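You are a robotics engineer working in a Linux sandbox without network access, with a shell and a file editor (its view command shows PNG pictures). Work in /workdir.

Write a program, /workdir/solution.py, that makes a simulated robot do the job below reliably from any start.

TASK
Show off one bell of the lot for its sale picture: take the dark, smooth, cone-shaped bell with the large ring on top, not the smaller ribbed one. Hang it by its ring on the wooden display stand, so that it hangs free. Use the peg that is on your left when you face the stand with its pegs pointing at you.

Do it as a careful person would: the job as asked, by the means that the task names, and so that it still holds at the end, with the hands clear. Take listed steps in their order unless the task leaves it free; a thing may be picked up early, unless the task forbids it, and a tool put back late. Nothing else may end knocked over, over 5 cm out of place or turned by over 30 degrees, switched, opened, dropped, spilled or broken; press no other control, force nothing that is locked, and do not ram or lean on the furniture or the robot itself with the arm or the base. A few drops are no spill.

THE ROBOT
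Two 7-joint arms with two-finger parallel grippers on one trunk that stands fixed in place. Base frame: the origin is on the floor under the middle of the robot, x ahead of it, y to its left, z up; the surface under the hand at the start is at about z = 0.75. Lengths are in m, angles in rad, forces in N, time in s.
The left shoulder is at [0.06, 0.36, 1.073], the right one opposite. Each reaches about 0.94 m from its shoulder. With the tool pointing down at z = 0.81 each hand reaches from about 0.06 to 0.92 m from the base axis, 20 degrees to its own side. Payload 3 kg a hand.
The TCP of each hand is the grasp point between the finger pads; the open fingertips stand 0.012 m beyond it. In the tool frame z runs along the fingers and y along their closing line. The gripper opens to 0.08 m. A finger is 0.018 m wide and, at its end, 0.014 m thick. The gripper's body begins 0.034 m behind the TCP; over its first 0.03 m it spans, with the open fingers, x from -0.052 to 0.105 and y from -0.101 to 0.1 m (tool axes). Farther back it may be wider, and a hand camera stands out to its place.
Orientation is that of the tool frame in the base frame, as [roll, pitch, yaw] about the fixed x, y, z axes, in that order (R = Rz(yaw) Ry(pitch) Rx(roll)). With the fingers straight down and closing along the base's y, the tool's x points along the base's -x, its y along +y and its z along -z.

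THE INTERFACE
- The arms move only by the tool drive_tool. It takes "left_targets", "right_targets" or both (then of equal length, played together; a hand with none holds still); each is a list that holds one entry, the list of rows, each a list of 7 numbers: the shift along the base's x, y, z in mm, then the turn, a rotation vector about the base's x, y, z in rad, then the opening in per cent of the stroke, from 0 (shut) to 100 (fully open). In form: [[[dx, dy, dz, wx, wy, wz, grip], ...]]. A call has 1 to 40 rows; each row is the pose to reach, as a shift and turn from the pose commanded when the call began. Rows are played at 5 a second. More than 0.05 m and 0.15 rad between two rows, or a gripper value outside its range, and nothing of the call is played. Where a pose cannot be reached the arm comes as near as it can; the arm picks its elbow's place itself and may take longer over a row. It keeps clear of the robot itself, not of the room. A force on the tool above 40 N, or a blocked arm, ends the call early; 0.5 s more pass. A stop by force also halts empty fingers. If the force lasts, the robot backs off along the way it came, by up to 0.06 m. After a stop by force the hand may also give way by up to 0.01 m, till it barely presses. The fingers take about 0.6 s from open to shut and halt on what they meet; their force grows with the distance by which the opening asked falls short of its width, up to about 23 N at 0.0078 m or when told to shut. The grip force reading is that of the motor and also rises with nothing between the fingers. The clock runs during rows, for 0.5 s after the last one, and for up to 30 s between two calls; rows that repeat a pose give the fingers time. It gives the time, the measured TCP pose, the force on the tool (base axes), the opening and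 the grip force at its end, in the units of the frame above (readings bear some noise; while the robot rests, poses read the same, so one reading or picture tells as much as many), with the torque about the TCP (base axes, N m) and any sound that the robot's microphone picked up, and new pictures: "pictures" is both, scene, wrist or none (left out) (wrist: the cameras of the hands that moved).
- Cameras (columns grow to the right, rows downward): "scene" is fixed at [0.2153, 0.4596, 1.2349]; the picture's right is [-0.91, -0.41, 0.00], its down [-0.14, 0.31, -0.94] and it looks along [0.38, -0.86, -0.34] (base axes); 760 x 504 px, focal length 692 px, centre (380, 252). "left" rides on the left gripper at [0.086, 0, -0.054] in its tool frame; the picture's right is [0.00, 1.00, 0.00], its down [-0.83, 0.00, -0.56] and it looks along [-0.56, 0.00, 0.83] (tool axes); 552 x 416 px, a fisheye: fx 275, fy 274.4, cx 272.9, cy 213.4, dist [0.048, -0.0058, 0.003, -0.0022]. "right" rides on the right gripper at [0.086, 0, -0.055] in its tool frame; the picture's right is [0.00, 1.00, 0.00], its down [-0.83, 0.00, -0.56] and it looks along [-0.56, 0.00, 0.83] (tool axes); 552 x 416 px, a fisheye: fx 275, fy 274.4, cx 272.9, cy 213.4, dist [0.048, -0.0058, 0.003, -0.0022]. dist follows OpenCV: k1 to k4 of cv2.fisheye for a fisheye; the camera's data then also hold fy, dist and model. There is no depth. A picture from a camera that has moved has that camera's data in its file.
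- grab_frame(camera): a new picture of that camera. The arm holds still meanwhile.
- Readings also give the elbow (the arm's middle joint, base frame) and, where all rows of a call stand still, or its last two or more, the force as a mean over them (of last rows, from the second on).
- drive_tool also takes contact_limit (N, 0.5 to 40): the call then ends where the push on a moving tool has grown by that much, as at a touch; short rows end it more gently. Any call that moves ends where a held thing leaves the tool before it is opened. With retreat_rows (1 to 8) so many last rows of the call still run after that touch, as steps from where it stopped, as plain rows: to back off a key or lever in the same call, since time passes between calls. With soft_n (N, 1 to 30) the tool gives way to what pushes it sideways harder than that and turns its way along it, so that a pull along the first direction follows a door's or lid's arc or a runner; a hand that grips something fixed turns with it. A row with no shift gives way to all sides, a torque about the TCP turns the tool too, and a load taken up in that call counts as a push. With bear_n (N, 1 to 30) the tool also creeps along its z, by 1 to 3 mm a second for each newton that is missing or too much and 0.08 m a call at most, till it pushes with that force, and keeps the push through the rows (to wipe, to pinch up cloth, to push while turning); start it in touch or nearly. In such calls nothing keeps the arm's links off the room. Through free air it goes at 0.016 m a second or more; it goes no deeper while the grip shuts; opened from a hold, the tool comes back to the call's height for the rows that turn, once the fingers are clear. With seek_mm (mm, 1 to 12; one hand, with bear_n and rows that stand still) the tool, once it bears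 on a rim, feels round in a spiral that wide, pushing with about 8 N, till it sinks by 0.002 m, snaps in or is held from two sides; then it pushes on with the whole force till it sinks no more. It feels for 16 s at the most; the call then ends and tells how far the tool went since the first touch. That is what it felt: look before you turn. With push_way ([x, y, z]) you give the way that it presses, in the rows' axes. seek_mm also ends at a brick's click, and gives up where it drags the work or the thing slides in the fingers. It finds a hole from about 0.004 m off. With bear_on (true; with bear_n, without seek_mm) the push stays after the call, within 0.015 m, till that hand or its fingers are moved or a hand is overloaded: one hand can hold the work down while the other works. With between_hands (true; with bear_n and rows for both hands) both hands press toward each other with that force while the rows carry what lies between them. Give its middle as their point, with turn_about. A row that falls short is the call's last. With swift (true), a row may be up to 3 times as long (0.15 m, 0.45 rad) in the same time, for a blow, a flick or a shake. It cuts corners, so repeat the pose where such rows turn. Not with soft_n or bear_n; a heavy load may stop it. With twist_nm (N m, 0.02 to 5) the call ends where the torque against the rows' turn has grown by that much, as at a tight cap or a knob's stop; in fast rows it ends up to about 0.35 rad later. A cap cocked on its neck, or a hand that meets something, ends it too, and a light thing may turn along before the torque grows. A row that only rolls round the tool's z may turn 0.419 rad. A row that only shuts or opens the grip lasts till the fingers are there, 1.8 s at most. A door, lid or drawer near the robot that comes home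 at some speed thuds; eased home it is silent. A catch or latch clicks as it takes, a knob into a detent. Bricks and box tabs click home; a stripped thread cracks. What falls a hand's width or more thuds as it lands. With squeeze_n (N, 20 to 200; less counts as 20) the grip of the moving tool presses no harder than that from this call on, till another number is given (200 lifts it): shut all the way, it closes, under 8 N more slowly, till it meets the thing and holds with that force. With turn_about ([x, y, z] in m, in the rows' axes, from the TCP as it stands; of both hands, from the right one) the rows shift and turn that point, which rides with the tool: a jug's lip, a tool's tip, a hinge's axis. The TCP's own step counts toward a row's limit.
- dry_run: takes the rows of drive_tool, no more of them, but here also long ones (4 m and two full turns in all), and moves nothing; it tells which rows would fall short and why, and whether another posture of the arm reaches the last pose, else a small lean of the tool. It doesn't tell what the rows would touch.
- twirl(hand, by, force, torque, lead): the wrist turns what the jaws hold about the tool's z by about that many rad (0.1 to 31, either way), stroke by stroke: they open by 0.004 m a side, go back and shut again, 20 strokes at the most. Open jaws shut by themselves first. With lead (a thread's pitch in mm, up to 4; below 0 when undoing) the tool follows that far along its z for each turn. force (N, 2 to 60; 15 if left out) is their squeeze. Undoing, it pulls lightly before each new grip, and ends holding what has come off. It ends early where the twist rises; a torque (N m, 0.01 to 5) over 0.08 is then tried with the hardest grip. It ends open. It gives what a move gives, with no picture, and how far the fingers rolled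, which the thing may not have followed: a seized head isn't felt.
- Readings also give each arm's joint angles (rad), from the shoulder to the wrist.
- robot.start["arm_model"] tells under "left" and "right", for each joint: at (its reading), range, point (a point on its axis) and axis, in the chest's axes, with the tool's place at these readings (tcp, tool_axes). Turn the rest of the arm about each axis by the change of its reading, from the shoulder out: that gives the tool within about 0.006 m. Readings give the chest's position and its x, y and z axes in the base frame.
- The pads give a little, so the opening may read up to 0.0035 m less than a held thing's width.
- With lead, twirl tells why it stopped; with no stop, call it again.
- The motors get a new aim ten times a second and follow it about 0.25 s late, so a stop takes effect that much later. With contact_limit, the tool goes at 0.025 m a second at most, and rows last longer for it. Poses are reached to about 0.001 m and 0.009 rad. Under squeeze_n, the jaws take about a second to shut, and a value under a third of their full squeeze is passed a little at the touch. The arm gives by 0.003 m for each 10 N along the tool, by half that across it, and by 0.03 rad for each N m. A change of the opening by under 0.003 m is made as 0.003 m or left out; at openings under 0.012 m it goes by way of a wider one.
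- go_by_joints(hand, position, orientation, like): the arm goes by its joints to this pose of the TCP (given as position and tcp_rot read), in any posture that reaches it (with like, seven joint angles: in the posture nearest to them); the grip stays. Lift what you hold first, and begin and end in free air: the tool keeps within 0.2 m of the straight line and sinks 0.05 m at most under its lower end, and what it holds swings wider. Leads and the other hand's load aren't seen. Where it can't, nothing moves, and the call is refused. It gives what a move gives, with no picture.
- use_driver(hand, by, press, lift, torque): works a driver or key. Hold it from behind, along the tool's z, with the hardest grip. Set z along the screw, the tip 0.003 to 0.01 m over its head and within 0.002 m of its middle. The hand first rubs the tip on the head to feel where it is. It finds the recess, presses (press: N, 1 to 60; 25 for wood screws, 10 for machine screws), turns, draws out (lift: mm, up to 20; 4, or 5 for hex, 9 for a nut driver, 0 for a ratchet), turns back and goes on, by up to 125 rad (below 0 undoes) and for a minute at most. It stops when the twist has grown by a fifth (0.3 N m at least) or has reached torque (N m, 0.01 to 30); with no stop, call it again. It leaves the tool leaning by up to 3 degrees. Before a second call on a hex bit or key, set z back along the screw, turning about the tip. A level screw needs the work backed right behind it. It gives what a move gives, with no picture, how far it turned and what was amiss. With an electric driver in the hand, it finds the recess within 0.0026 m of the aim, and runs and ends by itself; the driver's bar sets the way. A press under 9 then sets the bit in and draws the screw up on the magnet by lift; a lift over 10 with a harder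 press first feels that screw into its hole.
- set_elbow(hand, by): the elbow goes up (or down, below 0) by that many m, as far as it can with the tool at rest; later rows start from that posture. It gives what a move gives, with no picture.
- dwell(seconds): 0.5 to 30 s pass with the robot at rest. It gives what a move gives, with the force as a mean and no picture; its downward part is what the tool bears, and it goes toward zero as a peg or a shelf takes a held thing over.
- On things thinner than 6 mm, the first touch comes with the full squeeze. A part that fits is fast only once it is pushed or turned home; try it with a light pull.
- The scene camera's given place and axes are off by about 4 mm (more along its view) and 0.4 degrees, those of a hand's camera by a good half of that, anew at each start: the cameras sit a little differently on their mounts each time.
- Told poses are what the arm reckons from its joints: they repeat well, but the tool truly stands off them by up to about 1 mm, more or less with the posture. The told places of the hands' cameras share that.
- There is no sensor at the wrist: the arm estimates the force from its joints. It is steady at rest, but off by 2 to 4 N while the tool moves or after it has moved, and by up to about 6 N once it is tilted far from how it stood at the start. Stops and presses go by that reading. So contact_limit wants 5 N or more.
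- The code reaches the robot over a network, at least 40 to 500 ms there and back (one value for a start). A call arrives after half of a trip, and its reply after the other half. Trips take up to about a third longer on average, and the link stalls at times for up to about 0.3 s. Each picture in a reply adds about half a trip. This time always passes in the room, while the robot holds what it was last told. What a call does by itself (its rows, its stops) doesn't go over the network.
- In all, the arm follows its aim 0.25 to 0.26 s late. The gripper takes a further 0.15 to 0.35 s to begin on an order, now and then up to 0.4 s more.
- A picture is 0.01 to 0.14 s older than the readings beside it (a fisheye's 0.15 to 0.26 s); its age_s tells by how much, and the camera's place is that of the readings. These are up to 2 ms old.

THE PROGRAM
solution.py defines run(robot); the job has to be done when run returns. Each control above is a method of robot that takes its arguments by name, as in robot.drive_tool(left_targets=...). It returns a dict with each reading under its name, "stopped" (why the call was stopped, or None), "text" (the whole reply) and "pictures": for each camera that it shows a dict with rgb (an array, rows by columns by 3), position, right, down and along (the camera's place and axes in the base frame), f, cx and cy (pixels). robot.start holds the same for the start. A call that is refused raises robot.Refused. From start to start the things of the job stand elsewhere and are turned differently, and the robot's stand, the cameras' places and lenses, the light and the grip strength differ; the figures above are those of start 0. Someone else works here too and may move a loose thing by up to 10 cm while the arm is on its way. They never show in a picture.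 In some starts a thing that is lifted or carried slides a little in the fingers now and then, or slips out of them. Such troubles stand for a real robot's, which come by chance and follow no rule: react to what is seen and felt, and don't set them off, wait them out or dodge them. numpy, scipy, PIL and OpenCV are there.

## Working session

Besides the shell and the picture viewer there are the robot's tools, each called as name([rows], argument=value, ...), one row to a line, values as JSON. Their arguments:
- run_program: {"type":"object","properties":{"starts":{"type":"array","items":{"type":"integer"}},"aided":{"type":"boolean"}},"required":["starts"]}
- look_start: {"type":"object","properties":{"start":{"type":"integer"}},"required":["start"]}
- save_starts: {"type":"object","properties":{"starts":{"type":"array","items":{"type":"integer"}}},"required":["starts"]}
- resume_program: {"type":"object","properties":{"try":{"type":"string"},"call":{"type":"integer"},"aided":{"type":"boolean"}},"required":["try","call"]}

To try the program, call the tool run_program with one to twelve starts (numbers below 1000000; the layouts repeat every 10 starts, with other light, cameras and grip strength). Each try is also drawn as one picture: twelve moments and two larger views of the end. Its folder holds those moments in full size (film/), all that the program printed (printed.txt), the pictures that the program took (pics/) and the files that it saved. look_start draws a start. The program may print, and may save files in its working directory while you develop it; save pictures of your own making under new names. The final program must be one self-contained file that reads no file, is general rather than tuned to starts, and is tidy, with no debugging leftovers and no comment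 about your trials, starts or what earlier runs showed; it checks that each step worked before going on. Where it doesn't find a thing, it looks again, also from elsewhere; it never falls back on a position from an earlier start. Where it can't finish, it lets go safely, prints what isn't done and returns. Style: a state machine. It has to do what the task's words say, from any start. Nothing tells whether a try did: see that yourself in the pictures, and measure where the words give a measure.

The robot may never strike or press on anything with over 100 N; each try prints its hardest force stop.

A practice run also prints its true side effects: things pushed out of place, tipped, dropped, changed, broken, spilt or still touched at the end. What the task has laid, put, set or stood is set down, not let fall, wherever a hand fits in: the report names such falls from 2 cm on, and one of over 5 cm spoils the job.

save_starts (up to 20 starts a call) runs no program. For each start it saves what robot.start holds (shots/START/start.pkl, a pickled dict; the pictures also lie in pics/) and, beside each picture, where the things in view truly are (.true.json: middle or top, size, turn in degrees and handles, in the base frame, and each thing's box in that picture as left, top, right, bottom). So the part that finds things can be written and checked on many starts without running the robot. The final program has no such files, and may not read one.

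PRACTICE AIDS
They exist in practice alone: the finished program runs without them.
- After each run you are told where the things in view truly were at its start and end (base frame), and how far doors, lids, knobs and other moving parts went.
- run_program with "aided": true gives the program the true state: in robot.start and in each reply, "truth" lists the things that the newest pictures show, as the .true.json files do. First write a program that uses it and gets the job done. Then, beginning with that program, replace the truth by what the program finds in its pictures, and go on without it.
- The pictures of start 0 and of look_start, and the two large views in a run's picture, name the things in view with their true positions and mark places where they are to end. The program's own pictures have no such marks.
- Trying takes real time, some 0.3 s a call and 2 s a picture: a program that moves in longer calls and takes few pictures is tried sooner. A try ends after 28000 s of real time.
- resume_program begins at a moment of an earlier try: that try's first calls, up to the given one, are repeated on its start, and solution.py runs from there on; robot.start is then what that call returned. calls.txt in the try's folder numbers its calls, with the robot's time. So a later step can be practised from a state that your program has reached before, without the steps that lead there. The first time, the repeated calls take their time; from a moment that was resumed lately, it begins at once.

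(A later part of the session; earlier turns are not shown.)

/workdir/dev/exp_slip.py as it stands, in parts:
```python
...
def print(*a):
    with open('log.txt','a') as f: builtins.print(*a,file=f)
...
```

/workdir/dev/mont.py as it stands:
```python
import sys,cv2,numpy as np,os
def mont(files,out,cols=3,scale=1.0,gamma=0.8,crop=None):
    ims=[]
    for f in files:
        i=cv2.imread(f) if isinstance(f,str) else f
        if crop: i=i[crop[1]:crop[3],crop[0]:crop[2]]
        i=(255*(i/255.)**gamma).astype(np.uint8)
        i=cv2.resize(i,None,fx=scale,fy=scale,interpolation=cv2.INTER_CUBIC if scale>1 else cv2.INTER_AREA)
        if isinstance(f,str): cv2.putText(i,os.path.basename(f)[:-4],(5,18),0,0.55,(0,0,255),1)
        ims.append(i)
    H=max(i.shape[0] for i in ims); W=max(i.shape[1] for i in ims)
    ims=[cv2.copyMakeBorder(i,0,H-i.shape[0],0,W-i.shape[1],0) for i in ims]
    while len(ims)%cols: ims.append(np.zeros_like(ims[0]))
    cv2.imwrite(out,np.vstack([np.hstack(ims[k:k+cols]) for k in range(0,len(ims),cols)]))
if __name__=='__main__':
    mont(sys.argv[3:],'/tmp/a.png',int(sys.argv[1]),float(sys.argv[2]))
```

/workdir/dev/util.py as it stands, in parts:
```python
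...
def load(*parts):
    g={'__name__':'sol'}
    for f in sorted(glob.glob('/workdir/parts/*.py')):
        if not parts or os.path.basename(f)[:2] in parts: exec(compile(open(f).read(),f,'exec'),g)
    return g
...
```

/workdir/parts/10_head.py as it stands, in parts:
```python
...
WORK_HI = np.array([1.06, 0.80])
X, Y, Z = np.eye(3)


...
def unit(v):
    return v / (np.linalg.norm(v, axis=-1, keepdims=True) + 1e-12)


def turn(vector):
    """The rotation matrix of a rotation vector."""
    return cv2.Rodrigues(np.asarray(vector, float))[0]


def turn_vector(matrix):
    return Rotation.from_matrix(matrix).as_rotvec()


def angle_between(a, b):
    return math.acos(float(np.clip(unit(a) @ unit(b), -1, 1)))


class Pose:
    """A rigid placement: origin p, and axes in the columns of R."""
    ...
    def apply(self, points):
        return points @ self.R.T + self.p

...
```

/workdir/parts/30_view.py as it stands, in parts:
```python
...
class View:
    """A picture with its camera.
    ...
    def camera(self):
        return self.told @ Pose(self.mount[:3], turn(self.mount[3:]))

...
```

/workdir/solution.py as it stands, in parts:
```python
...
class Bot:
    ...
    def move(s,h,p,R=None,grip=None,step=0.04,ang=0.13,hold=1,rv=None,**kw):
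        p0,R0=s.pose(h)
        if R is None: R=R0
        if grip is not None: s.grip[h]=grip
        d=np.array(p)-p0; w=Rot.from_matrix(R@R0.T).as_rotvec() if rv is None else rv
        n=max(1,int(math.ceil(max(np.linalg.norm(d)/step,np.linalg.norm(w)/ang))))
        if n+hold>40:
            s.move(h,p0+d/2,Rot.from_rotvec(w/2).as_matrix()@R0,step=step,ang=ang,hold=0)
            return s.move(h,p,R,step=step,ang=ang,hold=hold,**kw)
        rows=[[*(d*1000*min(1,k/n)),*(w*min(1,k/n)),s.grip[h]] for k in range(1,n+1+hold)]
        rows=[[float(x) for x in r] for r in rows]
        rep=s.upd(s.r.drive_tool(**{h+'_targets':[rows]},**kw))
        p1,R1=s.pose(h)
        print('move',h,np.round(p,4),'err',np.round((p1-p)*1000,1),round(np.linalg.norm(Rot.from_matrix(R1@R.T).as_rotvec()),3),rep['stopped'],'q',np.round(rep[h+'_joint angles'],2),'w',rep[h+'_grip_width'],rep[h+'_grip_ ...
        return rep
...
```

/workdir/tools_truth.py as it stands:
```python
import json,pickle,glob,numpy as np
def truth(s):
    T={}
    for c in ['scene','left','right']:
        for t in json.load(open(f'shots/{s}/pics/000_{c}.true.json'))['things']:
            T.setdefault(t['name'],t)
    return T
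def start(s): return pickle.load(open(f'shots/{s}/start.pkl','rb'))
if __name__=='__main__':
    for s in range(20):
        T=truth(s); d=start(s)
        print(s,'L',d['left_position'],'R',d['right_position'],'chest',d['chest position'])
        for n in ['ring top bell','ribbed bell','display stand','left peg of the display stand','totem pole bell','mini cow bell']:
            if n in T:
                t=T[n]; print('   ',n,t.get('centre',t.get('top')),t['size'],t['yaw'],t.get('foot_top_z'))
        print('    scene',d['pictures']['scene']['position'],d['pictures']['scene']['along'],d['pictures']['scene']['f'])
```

View /workdir/start0/pics/000_scene.png

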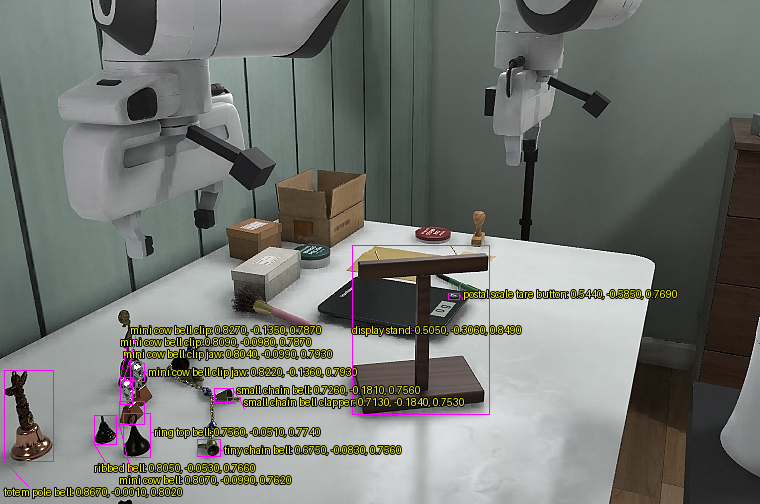

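```bash
cd /workdir && ls runs; cat /tmp/fit_stand.py; python -c "
import pickle
d=pickle.load(open('shots/0/start.pkl','rb'))
print(d.keys()); print(d['arm_model']); print(d['text'][:3000])
"; python -c "
from tools_truth import *
for n,t in truth(0).items(): print(n,{k:v for k,v in t.items() if k not in('name','box')})
" | cut -c1-220
```

```text
002_start8
003_start0
003_start6
003_start9
004_start10
004_start16
004_start18
004_start20
004_start26
004_start28
004_start36
004_start8
005_start20
005_start26
005_start36
006_start20
006_start26
006_start36
007_start10
007_start18
007_start20
007_start36
import sys; sys.path.insert(0,'dev'); sys.path.insert(0,'.')
from cam import *; from mont import mont
from scipy.optimize import least_squares
from scipy.ndimage import map_coordinates
P='runs/002_start8/pics/'
cams=[Cam(loadpic(P+n+'_left')) for n in ['033','035','037','040','042','044','047','049','051']]
names='x y yaw hb pu pv0 pv1 bu bv0 bv1 bz0 bz1 au av dx dy dz rx ry rz dil gu gz0 gz1 gv1'.split()
x0=np.array([.532,-.117,math.radians(-107),.015,.008,.025,.039,.08,.025,.039,.18,.198,.08,.05,0,0,0,0,0,0,0,.05,.188,.193,-.025])
def boxes(x):
    d=dict(zip(names,x)); g=lambda *a:np.array(a)
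    return [(g(-d['au'],-d['av'],0),g(d['au'],d['av'],d['hb'])),(g(-d['pu'],d['pv0'],d['hb']),g(d['pu'],d['pv1'],d['bz0'])),(g(-d['bu'],d['bv0'],d['bz0']),g(d['bu'],d['bv1'],d['bz1']))]
def adj(c,x):
    k=Cam.__new__(Cam); k.__dict__.update(c.__dict__); k.p=c.p+x[14:17]@c.A; k.A=Rot.from_rotvec(x[17:20]).as_matrix()@c.A; return k
def W(x,p): return p@Rz(x[2]).T+[x[0],x[1],.75]
def hit(o,d,B):
    h=np.zeros(len(d),bool)
    for lo,hi in B:
        t0=(lo-o)/d; t1=(hi-o)/d; h|=np.minimum(t0,t1).max(1)<np.maximum(t0,t1).min(1)
    return h
def pt(x,b,fr):
    B=boxes(x); lo=np.array([B[i][0] for i in b]); hi=np.array([B[i][1] for i in b]); return lo+fr*(hi-lo)
def peg(x,s,t): return np.stack([s*x[21]+0*t,.025+(x[24]-.025)*t,x[22]+(x[23]-x[22])*t],1)
x=x0.copy()
for it,L in enumerate([8,6,4,3,3]):
    obs=[]
    for c0 in cams:
        c=adj(c0,x); o=(c.p-[x[0],x[1],.75])@Rz(x[2]); B=boxes(x); bi=[];fr=[];tg=[]
        for b,(lo,hi) in enumerate(B):
            for k in range(3):
                i,j=[a for a in range(3) if a!=k]
                for si in(0,1):
                    for sj in(0,1):
                        fi=(o[i]>hi[i]) if si else (o[i]<lo[i]); fj=(o[j]>hi[j]) if sj else (o[j]<lo[j])
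                        if fi==fj: continue
                        n=max(2,int((hi[k]-lo[k])/.004))
                        for t in np.linspace(.15 if n<8 else .04,.85 if n<8 else .96,n):
                            f=np.zeros(3); f[k]=t; f[i]=si; f[j]=sj; bi.append(b); fr.append(f)
                            e=np.eye(3)[k]; nn=np.cross(e,lo+f*(hi-lo)-o); nn/=np.linalg.norm(nn)
                            if nn@((f-.5)*(hi-lo))<0: nn=-nn
                            tg.append(np.r_[e,nn])
        bi=np.array(bi);fr=np.array(fr);tg=np.array(tg); p=pt(x,bi,fr)
        ok=~hit(o,p+.003*tg[:,3:]-o,B)&~hit(o,p+.0005*tg[:,3:]-o,B)
        uv=c.proj(W(x,p)); t2=c.proj(W(x,p+1e-4*tg[:,:3]))-uv; n2=np.c_[t2[:,1],-t2[:,0]]; n2/=np.linalg.norm(n2,axis=1)[:,None]
        n2*=np.sign(((c.proj(W(x,p+1e-4*tg[:,3:]))-uv)*n2).sum(1))[:,None]
        ok&=(uv[:,0]>20)&(uv[:,0]<530)&(uv[:,1]>10)&(uv[:,1]<390)&~((uv[:,1]>280)&(abs(abs(uv[:,0]-273)-160)<70))
        s=np.arange(-L-2,L+2.01,.25); g=c.rgb.astype(float)[:,:,1]
        S=uv[:,None]+s[None,:,None]*n2[:,None]; pr=map_coordinates(g,[S[...,1],S[...,0]],order=1)
        gr=pr[:,8:]-pr[:,:-8]; k=gr.argmax(1); sc=s[4:-4]; w=np.maximum(gr-.6*gr.max(1,keepdims=True),0)*(abs(sc[None]-sc[k][:,None])<2); e=(w*sc).sum(1)/(w.sum(1)+1e-9)
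        ok&=gr.max(1)>35
        pegs=[]
        for sg in(-1,1):
            t=np.linspace(.1,.92,25); u=c.proj(W(x,peg(x,sg,t))); tt=c.proj(W(x,peg(x,sg,t+.01)))-u; nn=np.c_[tt[:,1],-tt[:,0]]; nn/=np.linalg.norm(nn,axis=1)[:,None]
            rgb=c.rgb.astype(float); yel=(rgb[...,0]+rgb[...,1])/2-rgb[...,2]; ss=np.arange(-L-4,L+4.01,.25)
            S=u[:,None]+ss[None,:,None]*nn[:,None]; pr=map_coordinates(yel,[S[...,1],S[...,0]],order=1); pr-=np.median(pr,1,keepdims=True); w=np.maximum(pr-.3*pr.max(1,keepdims=True),0); ee=(w*ss).sum(1)/(w.sum(1)+1e-9)
            k=(pr.max(1)>18)&(u[:,1]<390)&~((u[:,1]>280)&(abs(abs(u[:,0]-273)-160)<70))&(u[:,0]>5)&(u[:,1]>5)&(u[:,0]<545)
            # tip
            tip=None
            if k[-4:].all():
                ts=np.linspace(.85,1.15,61); uu=c.proj(W(x,peg(x,sg,ts)))+np.median(ee[-4:])*nn[-1]; v=map_coordinates(yel,[uu[:,1],uu[:,0]],order=1); th=(v[:15].mean()+v[-12:].mean())/2
                tip=(uu[min(60,int((v>th).sum()))],tt[-1]/np.linalg.norm(tt[-1]))
            pegs.append((sg,t[k],(u+ee[:,None]*nn)[k],nn[k],tip))
        obs.append((c0,bi[ok],fr[ok],(uv+e[:,None]*n2)[ok],n2[ok],pegs))
    def res(x):
        r=[]
        for c0,bi,fr,uv,n2,pegs in obs:
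            c=adj(c0,x)
            if len(bi): r.append(((c.proj(W(x,pt(x,bi,fr)))-uv)*n2).sum(1)+x[20]*1000)
            for sg,t,u,nn,tip in pegs:
                r.append(((c.proj(W(x,peg(x,sg,t)))-u)*nn).sum(1))
                if tip: r.append([2*(c.proj(W(x,peg(x,sg,np.array([1.]))))[0]-tip[0])@tip[1]])
        return np.concatenate(r+[x[14:17]/.003,x[17:20]/.006])
    sol=least_squares(res,x,loss='cauchy',f_scale=.5,x_scale=1e-3); x=sol.x
    print(len(sol.fun),np.median(abs(sol.fun)))
print({n:round(v*1000,2) for n,v in zip(names,x.tolist())}, math.degrees(x[2]))
dict_keys(['stopped', 'text', 'time_s', 'left_position', 'left_tcp_rot', 'left_force', 'left_wrist_torque', 'left_grip_width', 'left_grip_force', 'left_joint angles', 'left_elbow', 'right_position', 'right_tcp_rot', 'right_force', 'right_wrist_torque', 'right_grip_width', 'right_grip_force', 'right_joint angles', 'right_elbow', 'chest position', 'chest axes', 'pictures', 'arm_model'])
{'left': {'at': [0.52936, 0.52657, 0.07662, 1.40674, -0.04119, 1.20934, 0.61052], 'range': [[-2.86234, 2.86234], [-1.72788, 1.72788], [-2.86234, 2.86234], [0.10472, 3.03687], [-2.86234, 2.86234], [-0.57596, 3.12414], [-3.64774, 2.07694]], 'point': [[0.06, 0.36, 0.0], [0.06, 0.36, 0.0], [0.1971, 0.2798, 0.2732], [0.2553, 0.2384, 0.2318], [0.5755, 0.0187, 0.1733], [0.5755, 0.0187, 0.1733], [0.6477, -0.0317, 0.0664]], 'axis': [[0.0, 0.0, -1.0], [0.5049, 0.8632, 0.0], [-0.4338, 0.2538, -0.8645], [0.5606, 0.8272, -0.0385], [-0.7668, 0.536, 0.3532], [0.573, 0.8196, 0.0], [-0.0003, 0.0002, 1.0]], 'slides': [False, False, False, False, False, False, False], 'tcp': [0.6477, -0.0318, -0.0336], 'tool_axes': [[-1.0, -0.0004, -0.0003], [-0.0004, 1.0, -0.0002], [0.0003, -0.0002, -1.0]]}, 'right': {'at': [-0.34174, -0.48363, 0.00681, 2.61642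, 0.00401, 1.00758, -0.33824], 'range': [[-2.86234, 2.86234], [-1.72788, 1.72788], [-2.86234, 2.86234], [0.10472, 3.03687], [-2.86234, 2.86234], [-0.57596, 3.12414], [-3.64774, 2.07694]], 'point': [[0.06, -0.36, 0.0], [0.06, -0.36, 0.0], [-0.0784, -0.3108, 0.2798], [-0.0094, -0.3347, 0.3181], [0.3387, -0.4566, 0.1833], [0.3387, -0.4566, 0.1833], [0.4219, -0.4858, 0.0764]], 'axis': [[0.0, 0.0, 1.0], [0.3351, 0.9422, 0.0], [-0.4381, 0.1558, 0.8853], [0.3293, 0.9442, -0.0032], [0.7984, -0.2803, -0.533], [0.3313, 0.9435, 0.0002], [0.0011, -0.0002, -1.0]], 'slides': [False, False, False, False, False, False, False], 'tcp': [0.422, -0.4858, -0.0236], 'tool_axes': [[-1.0, -0.0006, -0.0011], [-0.0006, 1.0, -0.0002], [0.0011, -0.0002, -1.0]]}}
time_s: 0.0
left_position: [0.6478, -0.0317, 1.0395]
left_tcp_rot: [3.141, 0.0, 3.142]
left_force: [0.0, 0.0, 0.0]
left_wrist_torque: [0.0, 0.0, 0.0]
left_grip_width: 0.08
left_grip_force: 0.1
left_joint angles: [0.529, 0.527, 0.077, 1.407, -0.042, 1.21, 0.611]
left_elbow: [0.2551, 0.238, 1.3051]
right_position: [0.4219, -0.4858, 1.0495]
right_tcp_rot: [3.141, 0.002, 3.141]
right_force: [0.0, 0.0, 0.0]
right_wrist_torque: [0.0, 0.0, 0.0]
right_grip_width: 0.08
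right_grip_force: 0.1
right_joint angles: [-0.342, -0.483, 0.007, 2.616, 0.003, 1.007, -0.339]
right_elbow: [-0.0089, -0.335, 1.3909]
chest position: [0.0001, 0.0001, 1.073]
chest axes: [[1.0, 0.0, 0.0], [0.0, 1.0, 0.0], [0.0, 0.0, 1.0]]
ring top bell {'centre': [0.756, -0.051, 0.774], 'size': [0.029, 0.029, 0.047], 'yaw': 89.0, 'tilt': 0, 'foot_top_z': [0.75, 0.797]}
left peg of the display stand {'top': [0.464, -0.335, 0.939], 'size': [0.008, 0.049], 'yaw': 34.0}
tiny chain bell {'centre': [0.675, -0.083, 0.756], 'moves': 'turns', 'axis': [0.06, -0.05, 1.0], 'pivot': [0.681, -0.093, 0.755], 'now': 0.0, 'shut_open': [0.0, 360.0]}
tiny string bell {'centre': [0.663, 0.055, 0.761], 'moves': 'turns', 'axis': [0.19, -0.09, 0.98], 'pivot': [0.691, 0.037, 0.755], 'now': 0.1, 'shut_open': [0.0, 360.0]}
mini cow bell clip jaw {'centre': [0.804, -0.099, 0.793], 'moves': 'turns', 'axis': [0.15, -0.99, 0.0], 'pivot': [0.807, -0.099, 0.792], 'now': -0.0, 'shut_open': [0.0, 32.0]}
mini cow bell clip {'centre': [0.809, -0.098, 0.787], 'moves': 'turns', 'axis': [0.15, -0.99, 0.0], 'pivot': [0.807, -0.099, 0.773], 'now': -0.6, 'shut_open': [-55.0, 55.0]}
ribbed bell {'centre': [0.805, -0.053, 0.766], 'size': [0.023, 0.023, 0.031], 'yaw': -42.0, 'tilt': 0, 'foot_top_z': [0.75, 0.781]}
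postal scale tare button {'centre': [0.544, -0.585, 0.769], 'handles': [[0.544, -0.585, 0.771]], 'moves': 'slides', 'axis': [0.0, 0.0, -1.0], 'now': -0.0, 'shut_open': [0.0, 0.002]}
mini cow bell {'centre': [0.807, -0.099, 0.762], 'size': [0.026, 0.019, 0.023], 'yaw': -81.0, 'tilt': 0, 'foot_top_z': [0.75, 0.773]}
display stand {'centre': [0.505, -0.306, 0.849], 'size': [0.16, 0.1, 0.198], 'yaw': 34.0, 'tilt': 0, 'foot_top_z': [0.75, 0.948]}
small chain bell {'centre': [0.726, -0.181, 0.756], 'moves': 'turns', 'axis': [0.19, 0.02, 0.98], 'pivot': [0.739, -0.178, 0.752], 'now': -0.2, 'shut_open': [0.0, 360.0]}
small chain bell clapper {'centre': [0.713, -0.184, 0.753], 'moves': 'turns', 'axis': [-0.03, -0.01, 1.0], 'pivot': [0.732, -0.179, 0.754], 'now': 0.0, 'shut_open': [-26.0, 26.0]}
totem pole bell {'centre': [0.867, -0.001, 0.802], 'size': [0.044, 0.044, 0.104], 'yaw': -69.0, 'tilt': 0, 'foot_top_z': [0.75, 0.854]}
small string bell {'centre': [0.79, 0.115, 0.764], 'moves': 'turns', 'axis': [0.19, -0.04, 0.98], 'pivot': [0.822, 0.118, 0.755], 'now': -3.0, 'shut_open': [0.0, 360.0]}
```

```bash
cd /workdir && ls runs/003_start6/pics | head -80 | tr '\n' ' '; python - <<'E'
import sys; sys.path.insert(0,'dev')
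from mont import mont
mont([f'shots/{s}/pics/000_left.png' for s in range(6)],'/tmp/a.png',3,1.0)
E
cat runs/003_start6/pics/000_left.json
```

```text
000_left.json 000_left.png 000_right.json 000_right.png 000_scene.json 000_scene.png 003_left.json 003_left.png 006_left.json 006_left.png 009_left.json 009_left.png 011_left.json 011_left.png 013_left.json 013_left.png 016_left.json 016_left.png 018_left.json 018_left.png 019_scene.json 019_scene.png 021_left.json 021_left.png 024_left.json 024_left.png 026_left.json 026_left.png 029_left.json 029_left.png 031_left.json 031_left.png 034_left.json 034_left.png 036_left.json 036_left.png 039_left.json 039_left.png 040_scene.json 040_scene.png 042_left.json 042_left.png 044_left.json 044_left.png 047_left.json 047_left.png 049_left.json 049_left.png 052_left.json 052_left.png 053_scene.json 053_scene.png {"position": [0.4068, 0.1559, 1.157], "right": [0.0023, 1.0, 0.0003], "down": [0.827, -0.0021, 0.5622], "along": [0.5622, -0.001, -0.827], "f": 275.0, "cx": 272.9, "cy": 213.4, "fy": 274.4, "dist": [0.048, -0.0058, 0.003, -0.0022], "model": "fisheye", "age_s": 0.229}
```

View /tmp/a.png

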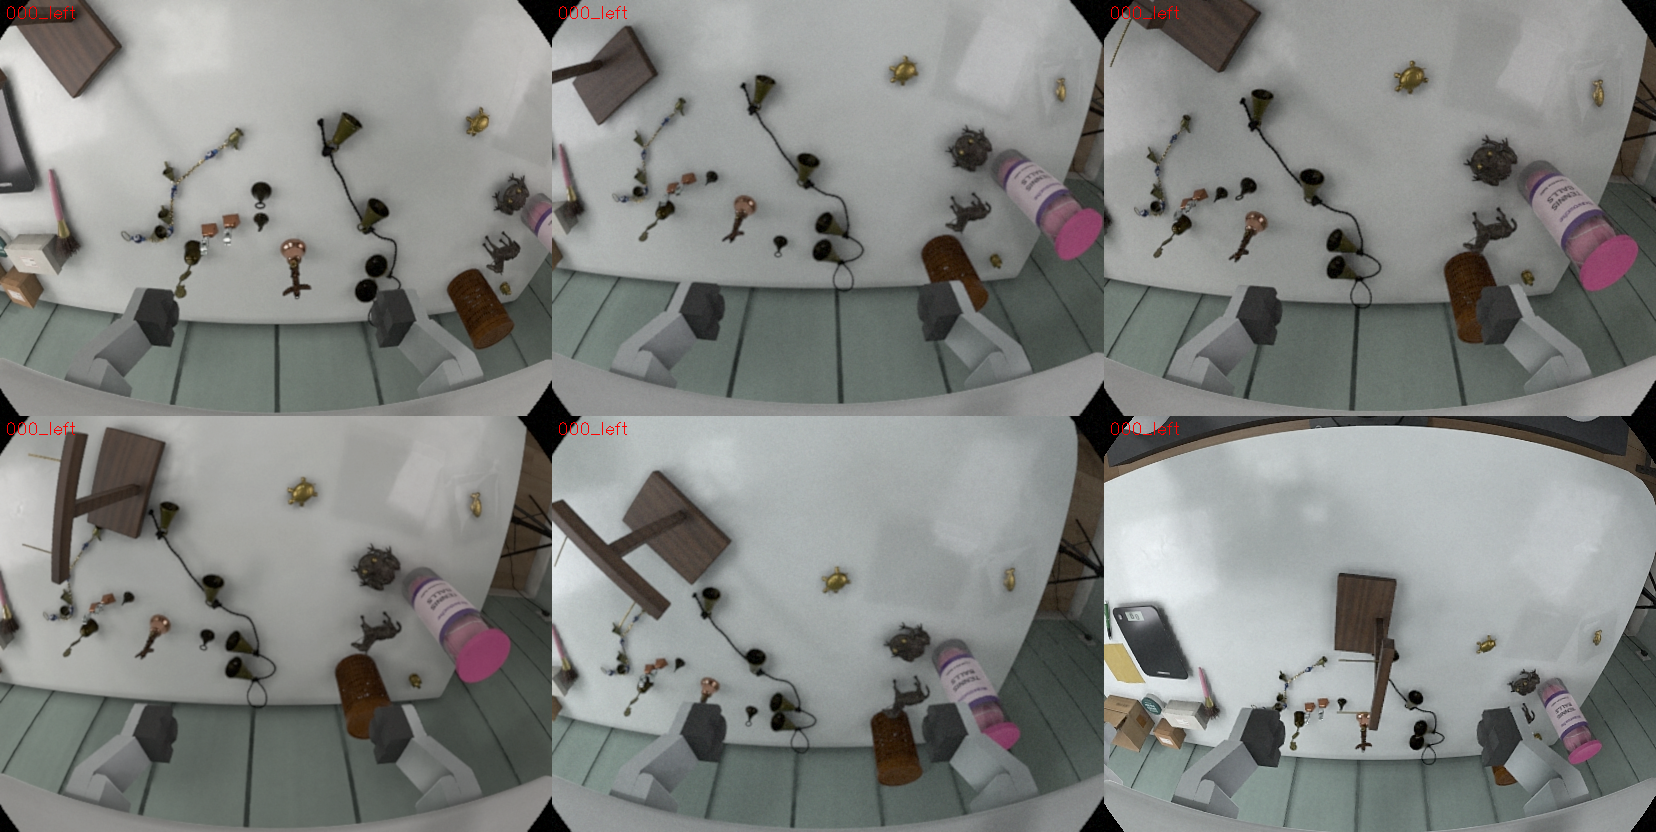

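```bash
cd /workdir && cat > parts/60_arm.py <<'E'
# -------------------------------------------------------------------- arms

class Blocked(Exception):
    """A move met something or fell short."""


class Dropped(Exception):
    """The bell left the fingers."""


def tool_axes(yaw, lean=(0, 0, 0)):
    """Fingers down and camera toward the robot, then turned by yaw and by the level vector lean."""
    return turn(lean) @ turn(yaw * Z) @ np.diag([-1.0, 1.0, -1.0])


def yaw_and_lean(R):
    lean = unit(np.cross(R[:, 2], Z)) * angle_between(R[:, 2], -Z)
    back = turn(-lean) @ -R[:, 0]
    return math.atan2(back[1], back[0]), lean


def wrap(angle, middle=0.0):
    return (angle - middle + math.pi) % (2 * math.pi) - math.pi + middle


def line(a, b, step=0.04, spin=None):
    """Poses from a (left out) to b; of the ways to turn, the one whose yaw is nearest to spin."""
    (yaw_a, lean_a), (yaw_b, lean_b) = yaw_and_lean(a.R), yaw_and_lean(b.R)
    spin = wrap(yaw_b - yaw_a, spin or 0.0)
    swing = math.hypot(spin, np.linalg.norm(lean_b - lean_a))
    count = max(1, math.ceil(max(np.linalg.norm(b.p - a.p) / step, swing / 0.11)))
    return [Pose(a.p + t * (b.p - a.p), tool_axes(yaw_a + t * spin, lean_a + t * (lean_b - lean_a)))
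            for t in np.arange(1, count + 1) / count]


class Arm:
    """One arm: its kinematics, its moves and its hand camera."""

    JOINT_RESERVE = 0.15
    LEAST_ELBOW_BEND = 0.78

    def __init__(self, robot, side, readings):
        self.robot, self.side, self.readings = robot, side, readings
        self.sign = 1 if side == "left" else -1
        model = readings["arm_model"][side]
        chest = Pose(readings["chest position"], np.transpose(readings["chest axes"]))
        self.zero = np.array(model["at"])
        self.zero_tool = self.pose
        self.pivots = chest.apply(np.array(model["point"]))
        self.axes = unit(np.array(model["axis"]) @ chest.R.T)
        self.low, self.high = np.transpose(model["range"]) + [[self.JOINT_RESERVE], [-self.JOINT_RESERVE]]
        self.low[3] = self.LEAST_ELBOW_BEND
        self.shoulder = self.pivots[0]
        self.rest = Pose([0.36, 0.45 * self.sign, 1.12], tool_axes(0))
        self.mount = np.zeros(6)
        self.calibrated = False
        self.opening = STROKE
        self.holding = False

    @property
    def pose(self):
        angles = self.readings[self.side + "_tcp_rot"]
        return Pose(self.readings[self.side + "_position"], Rotation.from_euler("xyz", angles).as_matrix())

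    @property
    def joints(self):
        return np.array(self.readings[self.side + "_joint angles"])

    @property
    def width(self):
        return self.readings[self.side + "_grip_width"]

    def span(self, points):
        """Level distance from the shoulder."""
        return np.linalg.norm(points[..., :2] - self.shoulder[:2], axis=-1)

    def bearing(self, point):
        return math.atan2(point[1] - self.shoulder[1], point[0] - self.shoulder[0])

    def chain(self, joints):
        """For rows of joint angles: the joints' pivots and axes, and the tool's place and axes."""
        R, p = np.tile(np.eye(3), (len(joints), 1, 1)), np.zeros((len(joints), 3))
        pivots, axes = [], []
        for pivot, axis, angles in zip(self.pivots, self.axes, (joints - self.zero).T):
            pivots.append(R @ pivot + p)
            axes.append(R @ axis)
            R = R @ Rotation.from_rotvec(np.outer(angles, axis)).as_matrix()
            p = pivots[-1] - R @ pivot
        return np.stack(pivots, 1), np.stack(axes, 1), R @ self.zero_tool.p + p, R @ self.zero_tool.R

    def solve(self, poses):
        """Elbow-up joint angles for the poses, and which of them are reached with room to spare."""
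        places, frames = np.array([t.p for t in poses]), np.array([t.R for t in poses])
        bearings = np.array([self.bearing(t.p - 0.2 * t.R[:, 2]) for t in poses])
        yaws = np.array([yaw_and_lean(t.R)[0] for t in poses])
        joints = np.tile([0.0, 0.4, 0.0, 1.6, 0.0, 1.14, 0.0], (len(poses), 1))
        joints[:, 0] = -self.sign * bearings
        joints[:, 6] = wrap(self.sign * (yaws - bearings), (self.low[6] + self.high[6]) / 2)
        for _ in range(25):
            pivots, axes, p, R = self.chain(joints)
            error = np.c_[places - p, 0.3 * turn_vector(frames @ R.transpose(0, 2, 1))]
            rates = np.concatenate([np.cross(axes, p[:, None] - pivots), 0.3 * axes], axis=2)
            step = rates @ np.linalg.solve(rates.transpose(0, 2, 1) @ rates + 1e-4 * np.eye(6), error[..., None])
            joints += step[..., 0] / np.maximum(1, np.abs(step).max(1) / 0.3)
        inside = ((joints > self.low) & (joints < self.high)).all(1)
        return joints, inside & (np.abs(error).max(1) < 0.001)

    def spin(self, a, joints_a, b, joints_b):
        """About how far the hand yaws between two poses if its wrist stays within its range."""
        return self.sign * (joints_b[6] - joints_a[6]) + self.bearing(b.p) - self.bearing(a.p)

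    def links(self, joints):
        """Middles of balls of LINK_RADIUS that fill the forearm and the wrist."""
        pivots, axes, _, frames = self.chain(joints)
        elbow, wrist, last = pivots[:, 3], pivots[:, 5], pivots[:, 6]
        corner = last + frames[:, :, 2] * ((wrist - last) * frames[:, :, 2]).sum(1, keepdims=True)
        forearm = [wrist + t * (elbow - wrist) for t in np.linspace(0, 1, 9)]
        sides = [ball + way * 0.06 * axes[:, 5] for ball in forearm[:4] for way in (-1, 1)]
        return np.stack(forearm + sides + [corner, (corner + wrist) / 2], 1)

    def play(self, rows, **options):
        rows = [[float(v) for v in row] + [100 * self.opening / STROKE] for row in rows]
        reply = self.robot.drive_tool(**{self.side + "_targets": [rows]}, **options)
        self.readings.update(reply)
        if self.holding and self.width < LEAST_HELD_WIDTH:
            self.holding = False
            raise Dropped("the bell slipped out of the fingers")
        if reply["stopped"]:
            raise Blocked(reply["stopped"])

    def follow(self, poses, **options):
        """Drive the tool through closely spaced poses."""
        while poses:
            start, rows = self.pose, []
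            for pose in poses[:36]:
                rows.append(np.r_[1000 * (pose.p - start.p), turn_vector(pose.R @ start.R.T)])
                if np.linalg.norm(rows[-1][3:]) > 1.6:
                    break
            self.play(rows + rows[-1:], **options)
            goal, poses = poses[len(rows) - 1], poses[len(rows):]
            askew = np.linalg.norm(turn_vector(goal.R @ self.pose.R.T))
            if np.linalg.norm(goal.p - self.pose.p) > 0.005 or askew > 0.025:
                raise Blocked("the arm fell short of its aim")

    def move(self, pose, step=0.04, **options):
        """Drive the tool straight to pose."""
        spin = self.spin(self.pose, self.joints, pose, self.solve([pose])[0][0])
        near = np.linalg.norm(turn_vector(pose.R @ self.pose.R.T)) < 0.2
        self.follow(line(self.pose, pose, step, 0.0 if near else spin), **options)

    def set_fingers(self, opening):
        self.opening = opening
        self.holding = False
        self.play(np.zeros((6, 6)), squeeze_n=20)

    def look(self):
        picture = self.robot.grab_frame(camera=self.side)["pictures"][self.side]
        return View(picture, self.mount, self.pose, self.width)


E
python - <<'E'
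import re
p='/workdir/parts/10_head.py'; s=open(p).read()
s=s.replace("X, Y, Z = np.eye(3)\n","STROKE = 0.08                         # the gripper's full opening\nLEAST_HELD_WIDTH = 0.0012\nX, Y, Z = np.eye(3)\n")
open(p,'w').write(s)
E
cat > dev/hooks.py <<'E'


# ===== dev hooks (not part of the final program) =====
import pickle as _pickle, time as _time
_LOG=[]
def log(*a):
    with open('log.txt','a') as f: print(*a,file=f)
class _Rec:
    def __init__(s,r): s._r=r; s.start=r.start; s.Refused=r.Refused; s.n=0; s.calls=[('start',{},s._strip(r.start))]; s.truth={}; s._t(r.start)
    def _t(s,rep):
        for t in rep.get('truth',[]) or []: s.truth[t['name']]=t
    def _strip(s,rep):
        d=dict(rep); d['pictures']={k:{a:b for a,b in v.items() if a!='rgb'} for k,v in (rep.get('pictures') or {}).items()}; return d
    def __getattr__(s,name):
        def f(**kw):
            s.n+=1
            try: rep=getattr(s._r,name)(**kw)
            except s._r.Refused as e:
                s.calls.append((name,kw,('refused',str(e)))); log('  [%d] REFUSED'%s.n,name,e); raise
            s.calls.append((name,kw,s._strip(rep))); s._t(rep)
            if rep.get('stopped'): log('  [%d] STOP'%s.n,rep['stopped'])
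            return rep
        return f
_run=run
def run(robot):
    global REC
    REC=_Rec(robot); np.set_printoptions(precision=4,suppress=True,linewidth=200)
    try: _run(REC)
    finally: _pickle.dump(REC.calls,open('calls.pkl','wb'))
E
cat > build.sh <<'E'
#!/bin/sh
# build.sh [extra dev files...]: parts (+ extras) -> solution.py
cd /workdir && cat parts/*.py "$@" > solution.py && python -m py_compile solution.py && rm -rf __pycache__ && wc -l solution.py
E
chmod +x build.sh
cat > dev/exp_survey.py <<'E'
def run(robot):
    R=dict(robot.start); arms=[Arm(robot,s,R) for s in ('left','right')]
    T=robot.truth
    def go(a,p):
        q,ok=a.solve([p])
        if not ok[0]: log('unreach',a.side,p.p,q[0]); return False
        try: a.move(p)
        except Blocked as e: log('blocked',e,p.p,a.pose.p)
        log(robot.n,a.side,p.p,'err',(a.pose.p-p.p)*1000,'q',a.joints,'dq',a.joints-q[0]); return True
    for a in arms: go(a,a.rest)
    st=np.array(T['display stand']['centre']); 
    for a in arms:
        for x,y,z,yaw in [(0.36,0.42,1.12,0.1),(0.36,0.08,1.12,-0.2),(0.66,0.06,1.06,0.0),(0.68,0.36,1.06,-0.5)]:
            if go(a,Pose([x,y*a.sign,z],tool_axes(yaw*a.sign))): a.look()
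        b=a.bearing(st)
        for dy in (-1.3,0,1.3):
            yaw=b+dy; h=np.array([math.cos(yaw),math.sin(yaw),0])
            if go(a,Pose(np.r_[st[:2],1.04]-0.06*h,tool_axes(yaw))): a.look()
        if a.side=='left':
            r=robot.dry_run(left_targets=[[[0,0,-50,0,0,0,100],[600,0,-50,0,0,0,100]]]); log({k:v for k,v in r.items() if k!='truth'})
            r=robot.dry_run(left_targets=[[[0,0,20,0,0,0,100]]]); log({k:v for k,v in r.items() if k!='truth'})
        go(a,a.rest)
E
./build.sh dev/exp_survey.py dev/hooks.py
```

```text
606 solution.py
```

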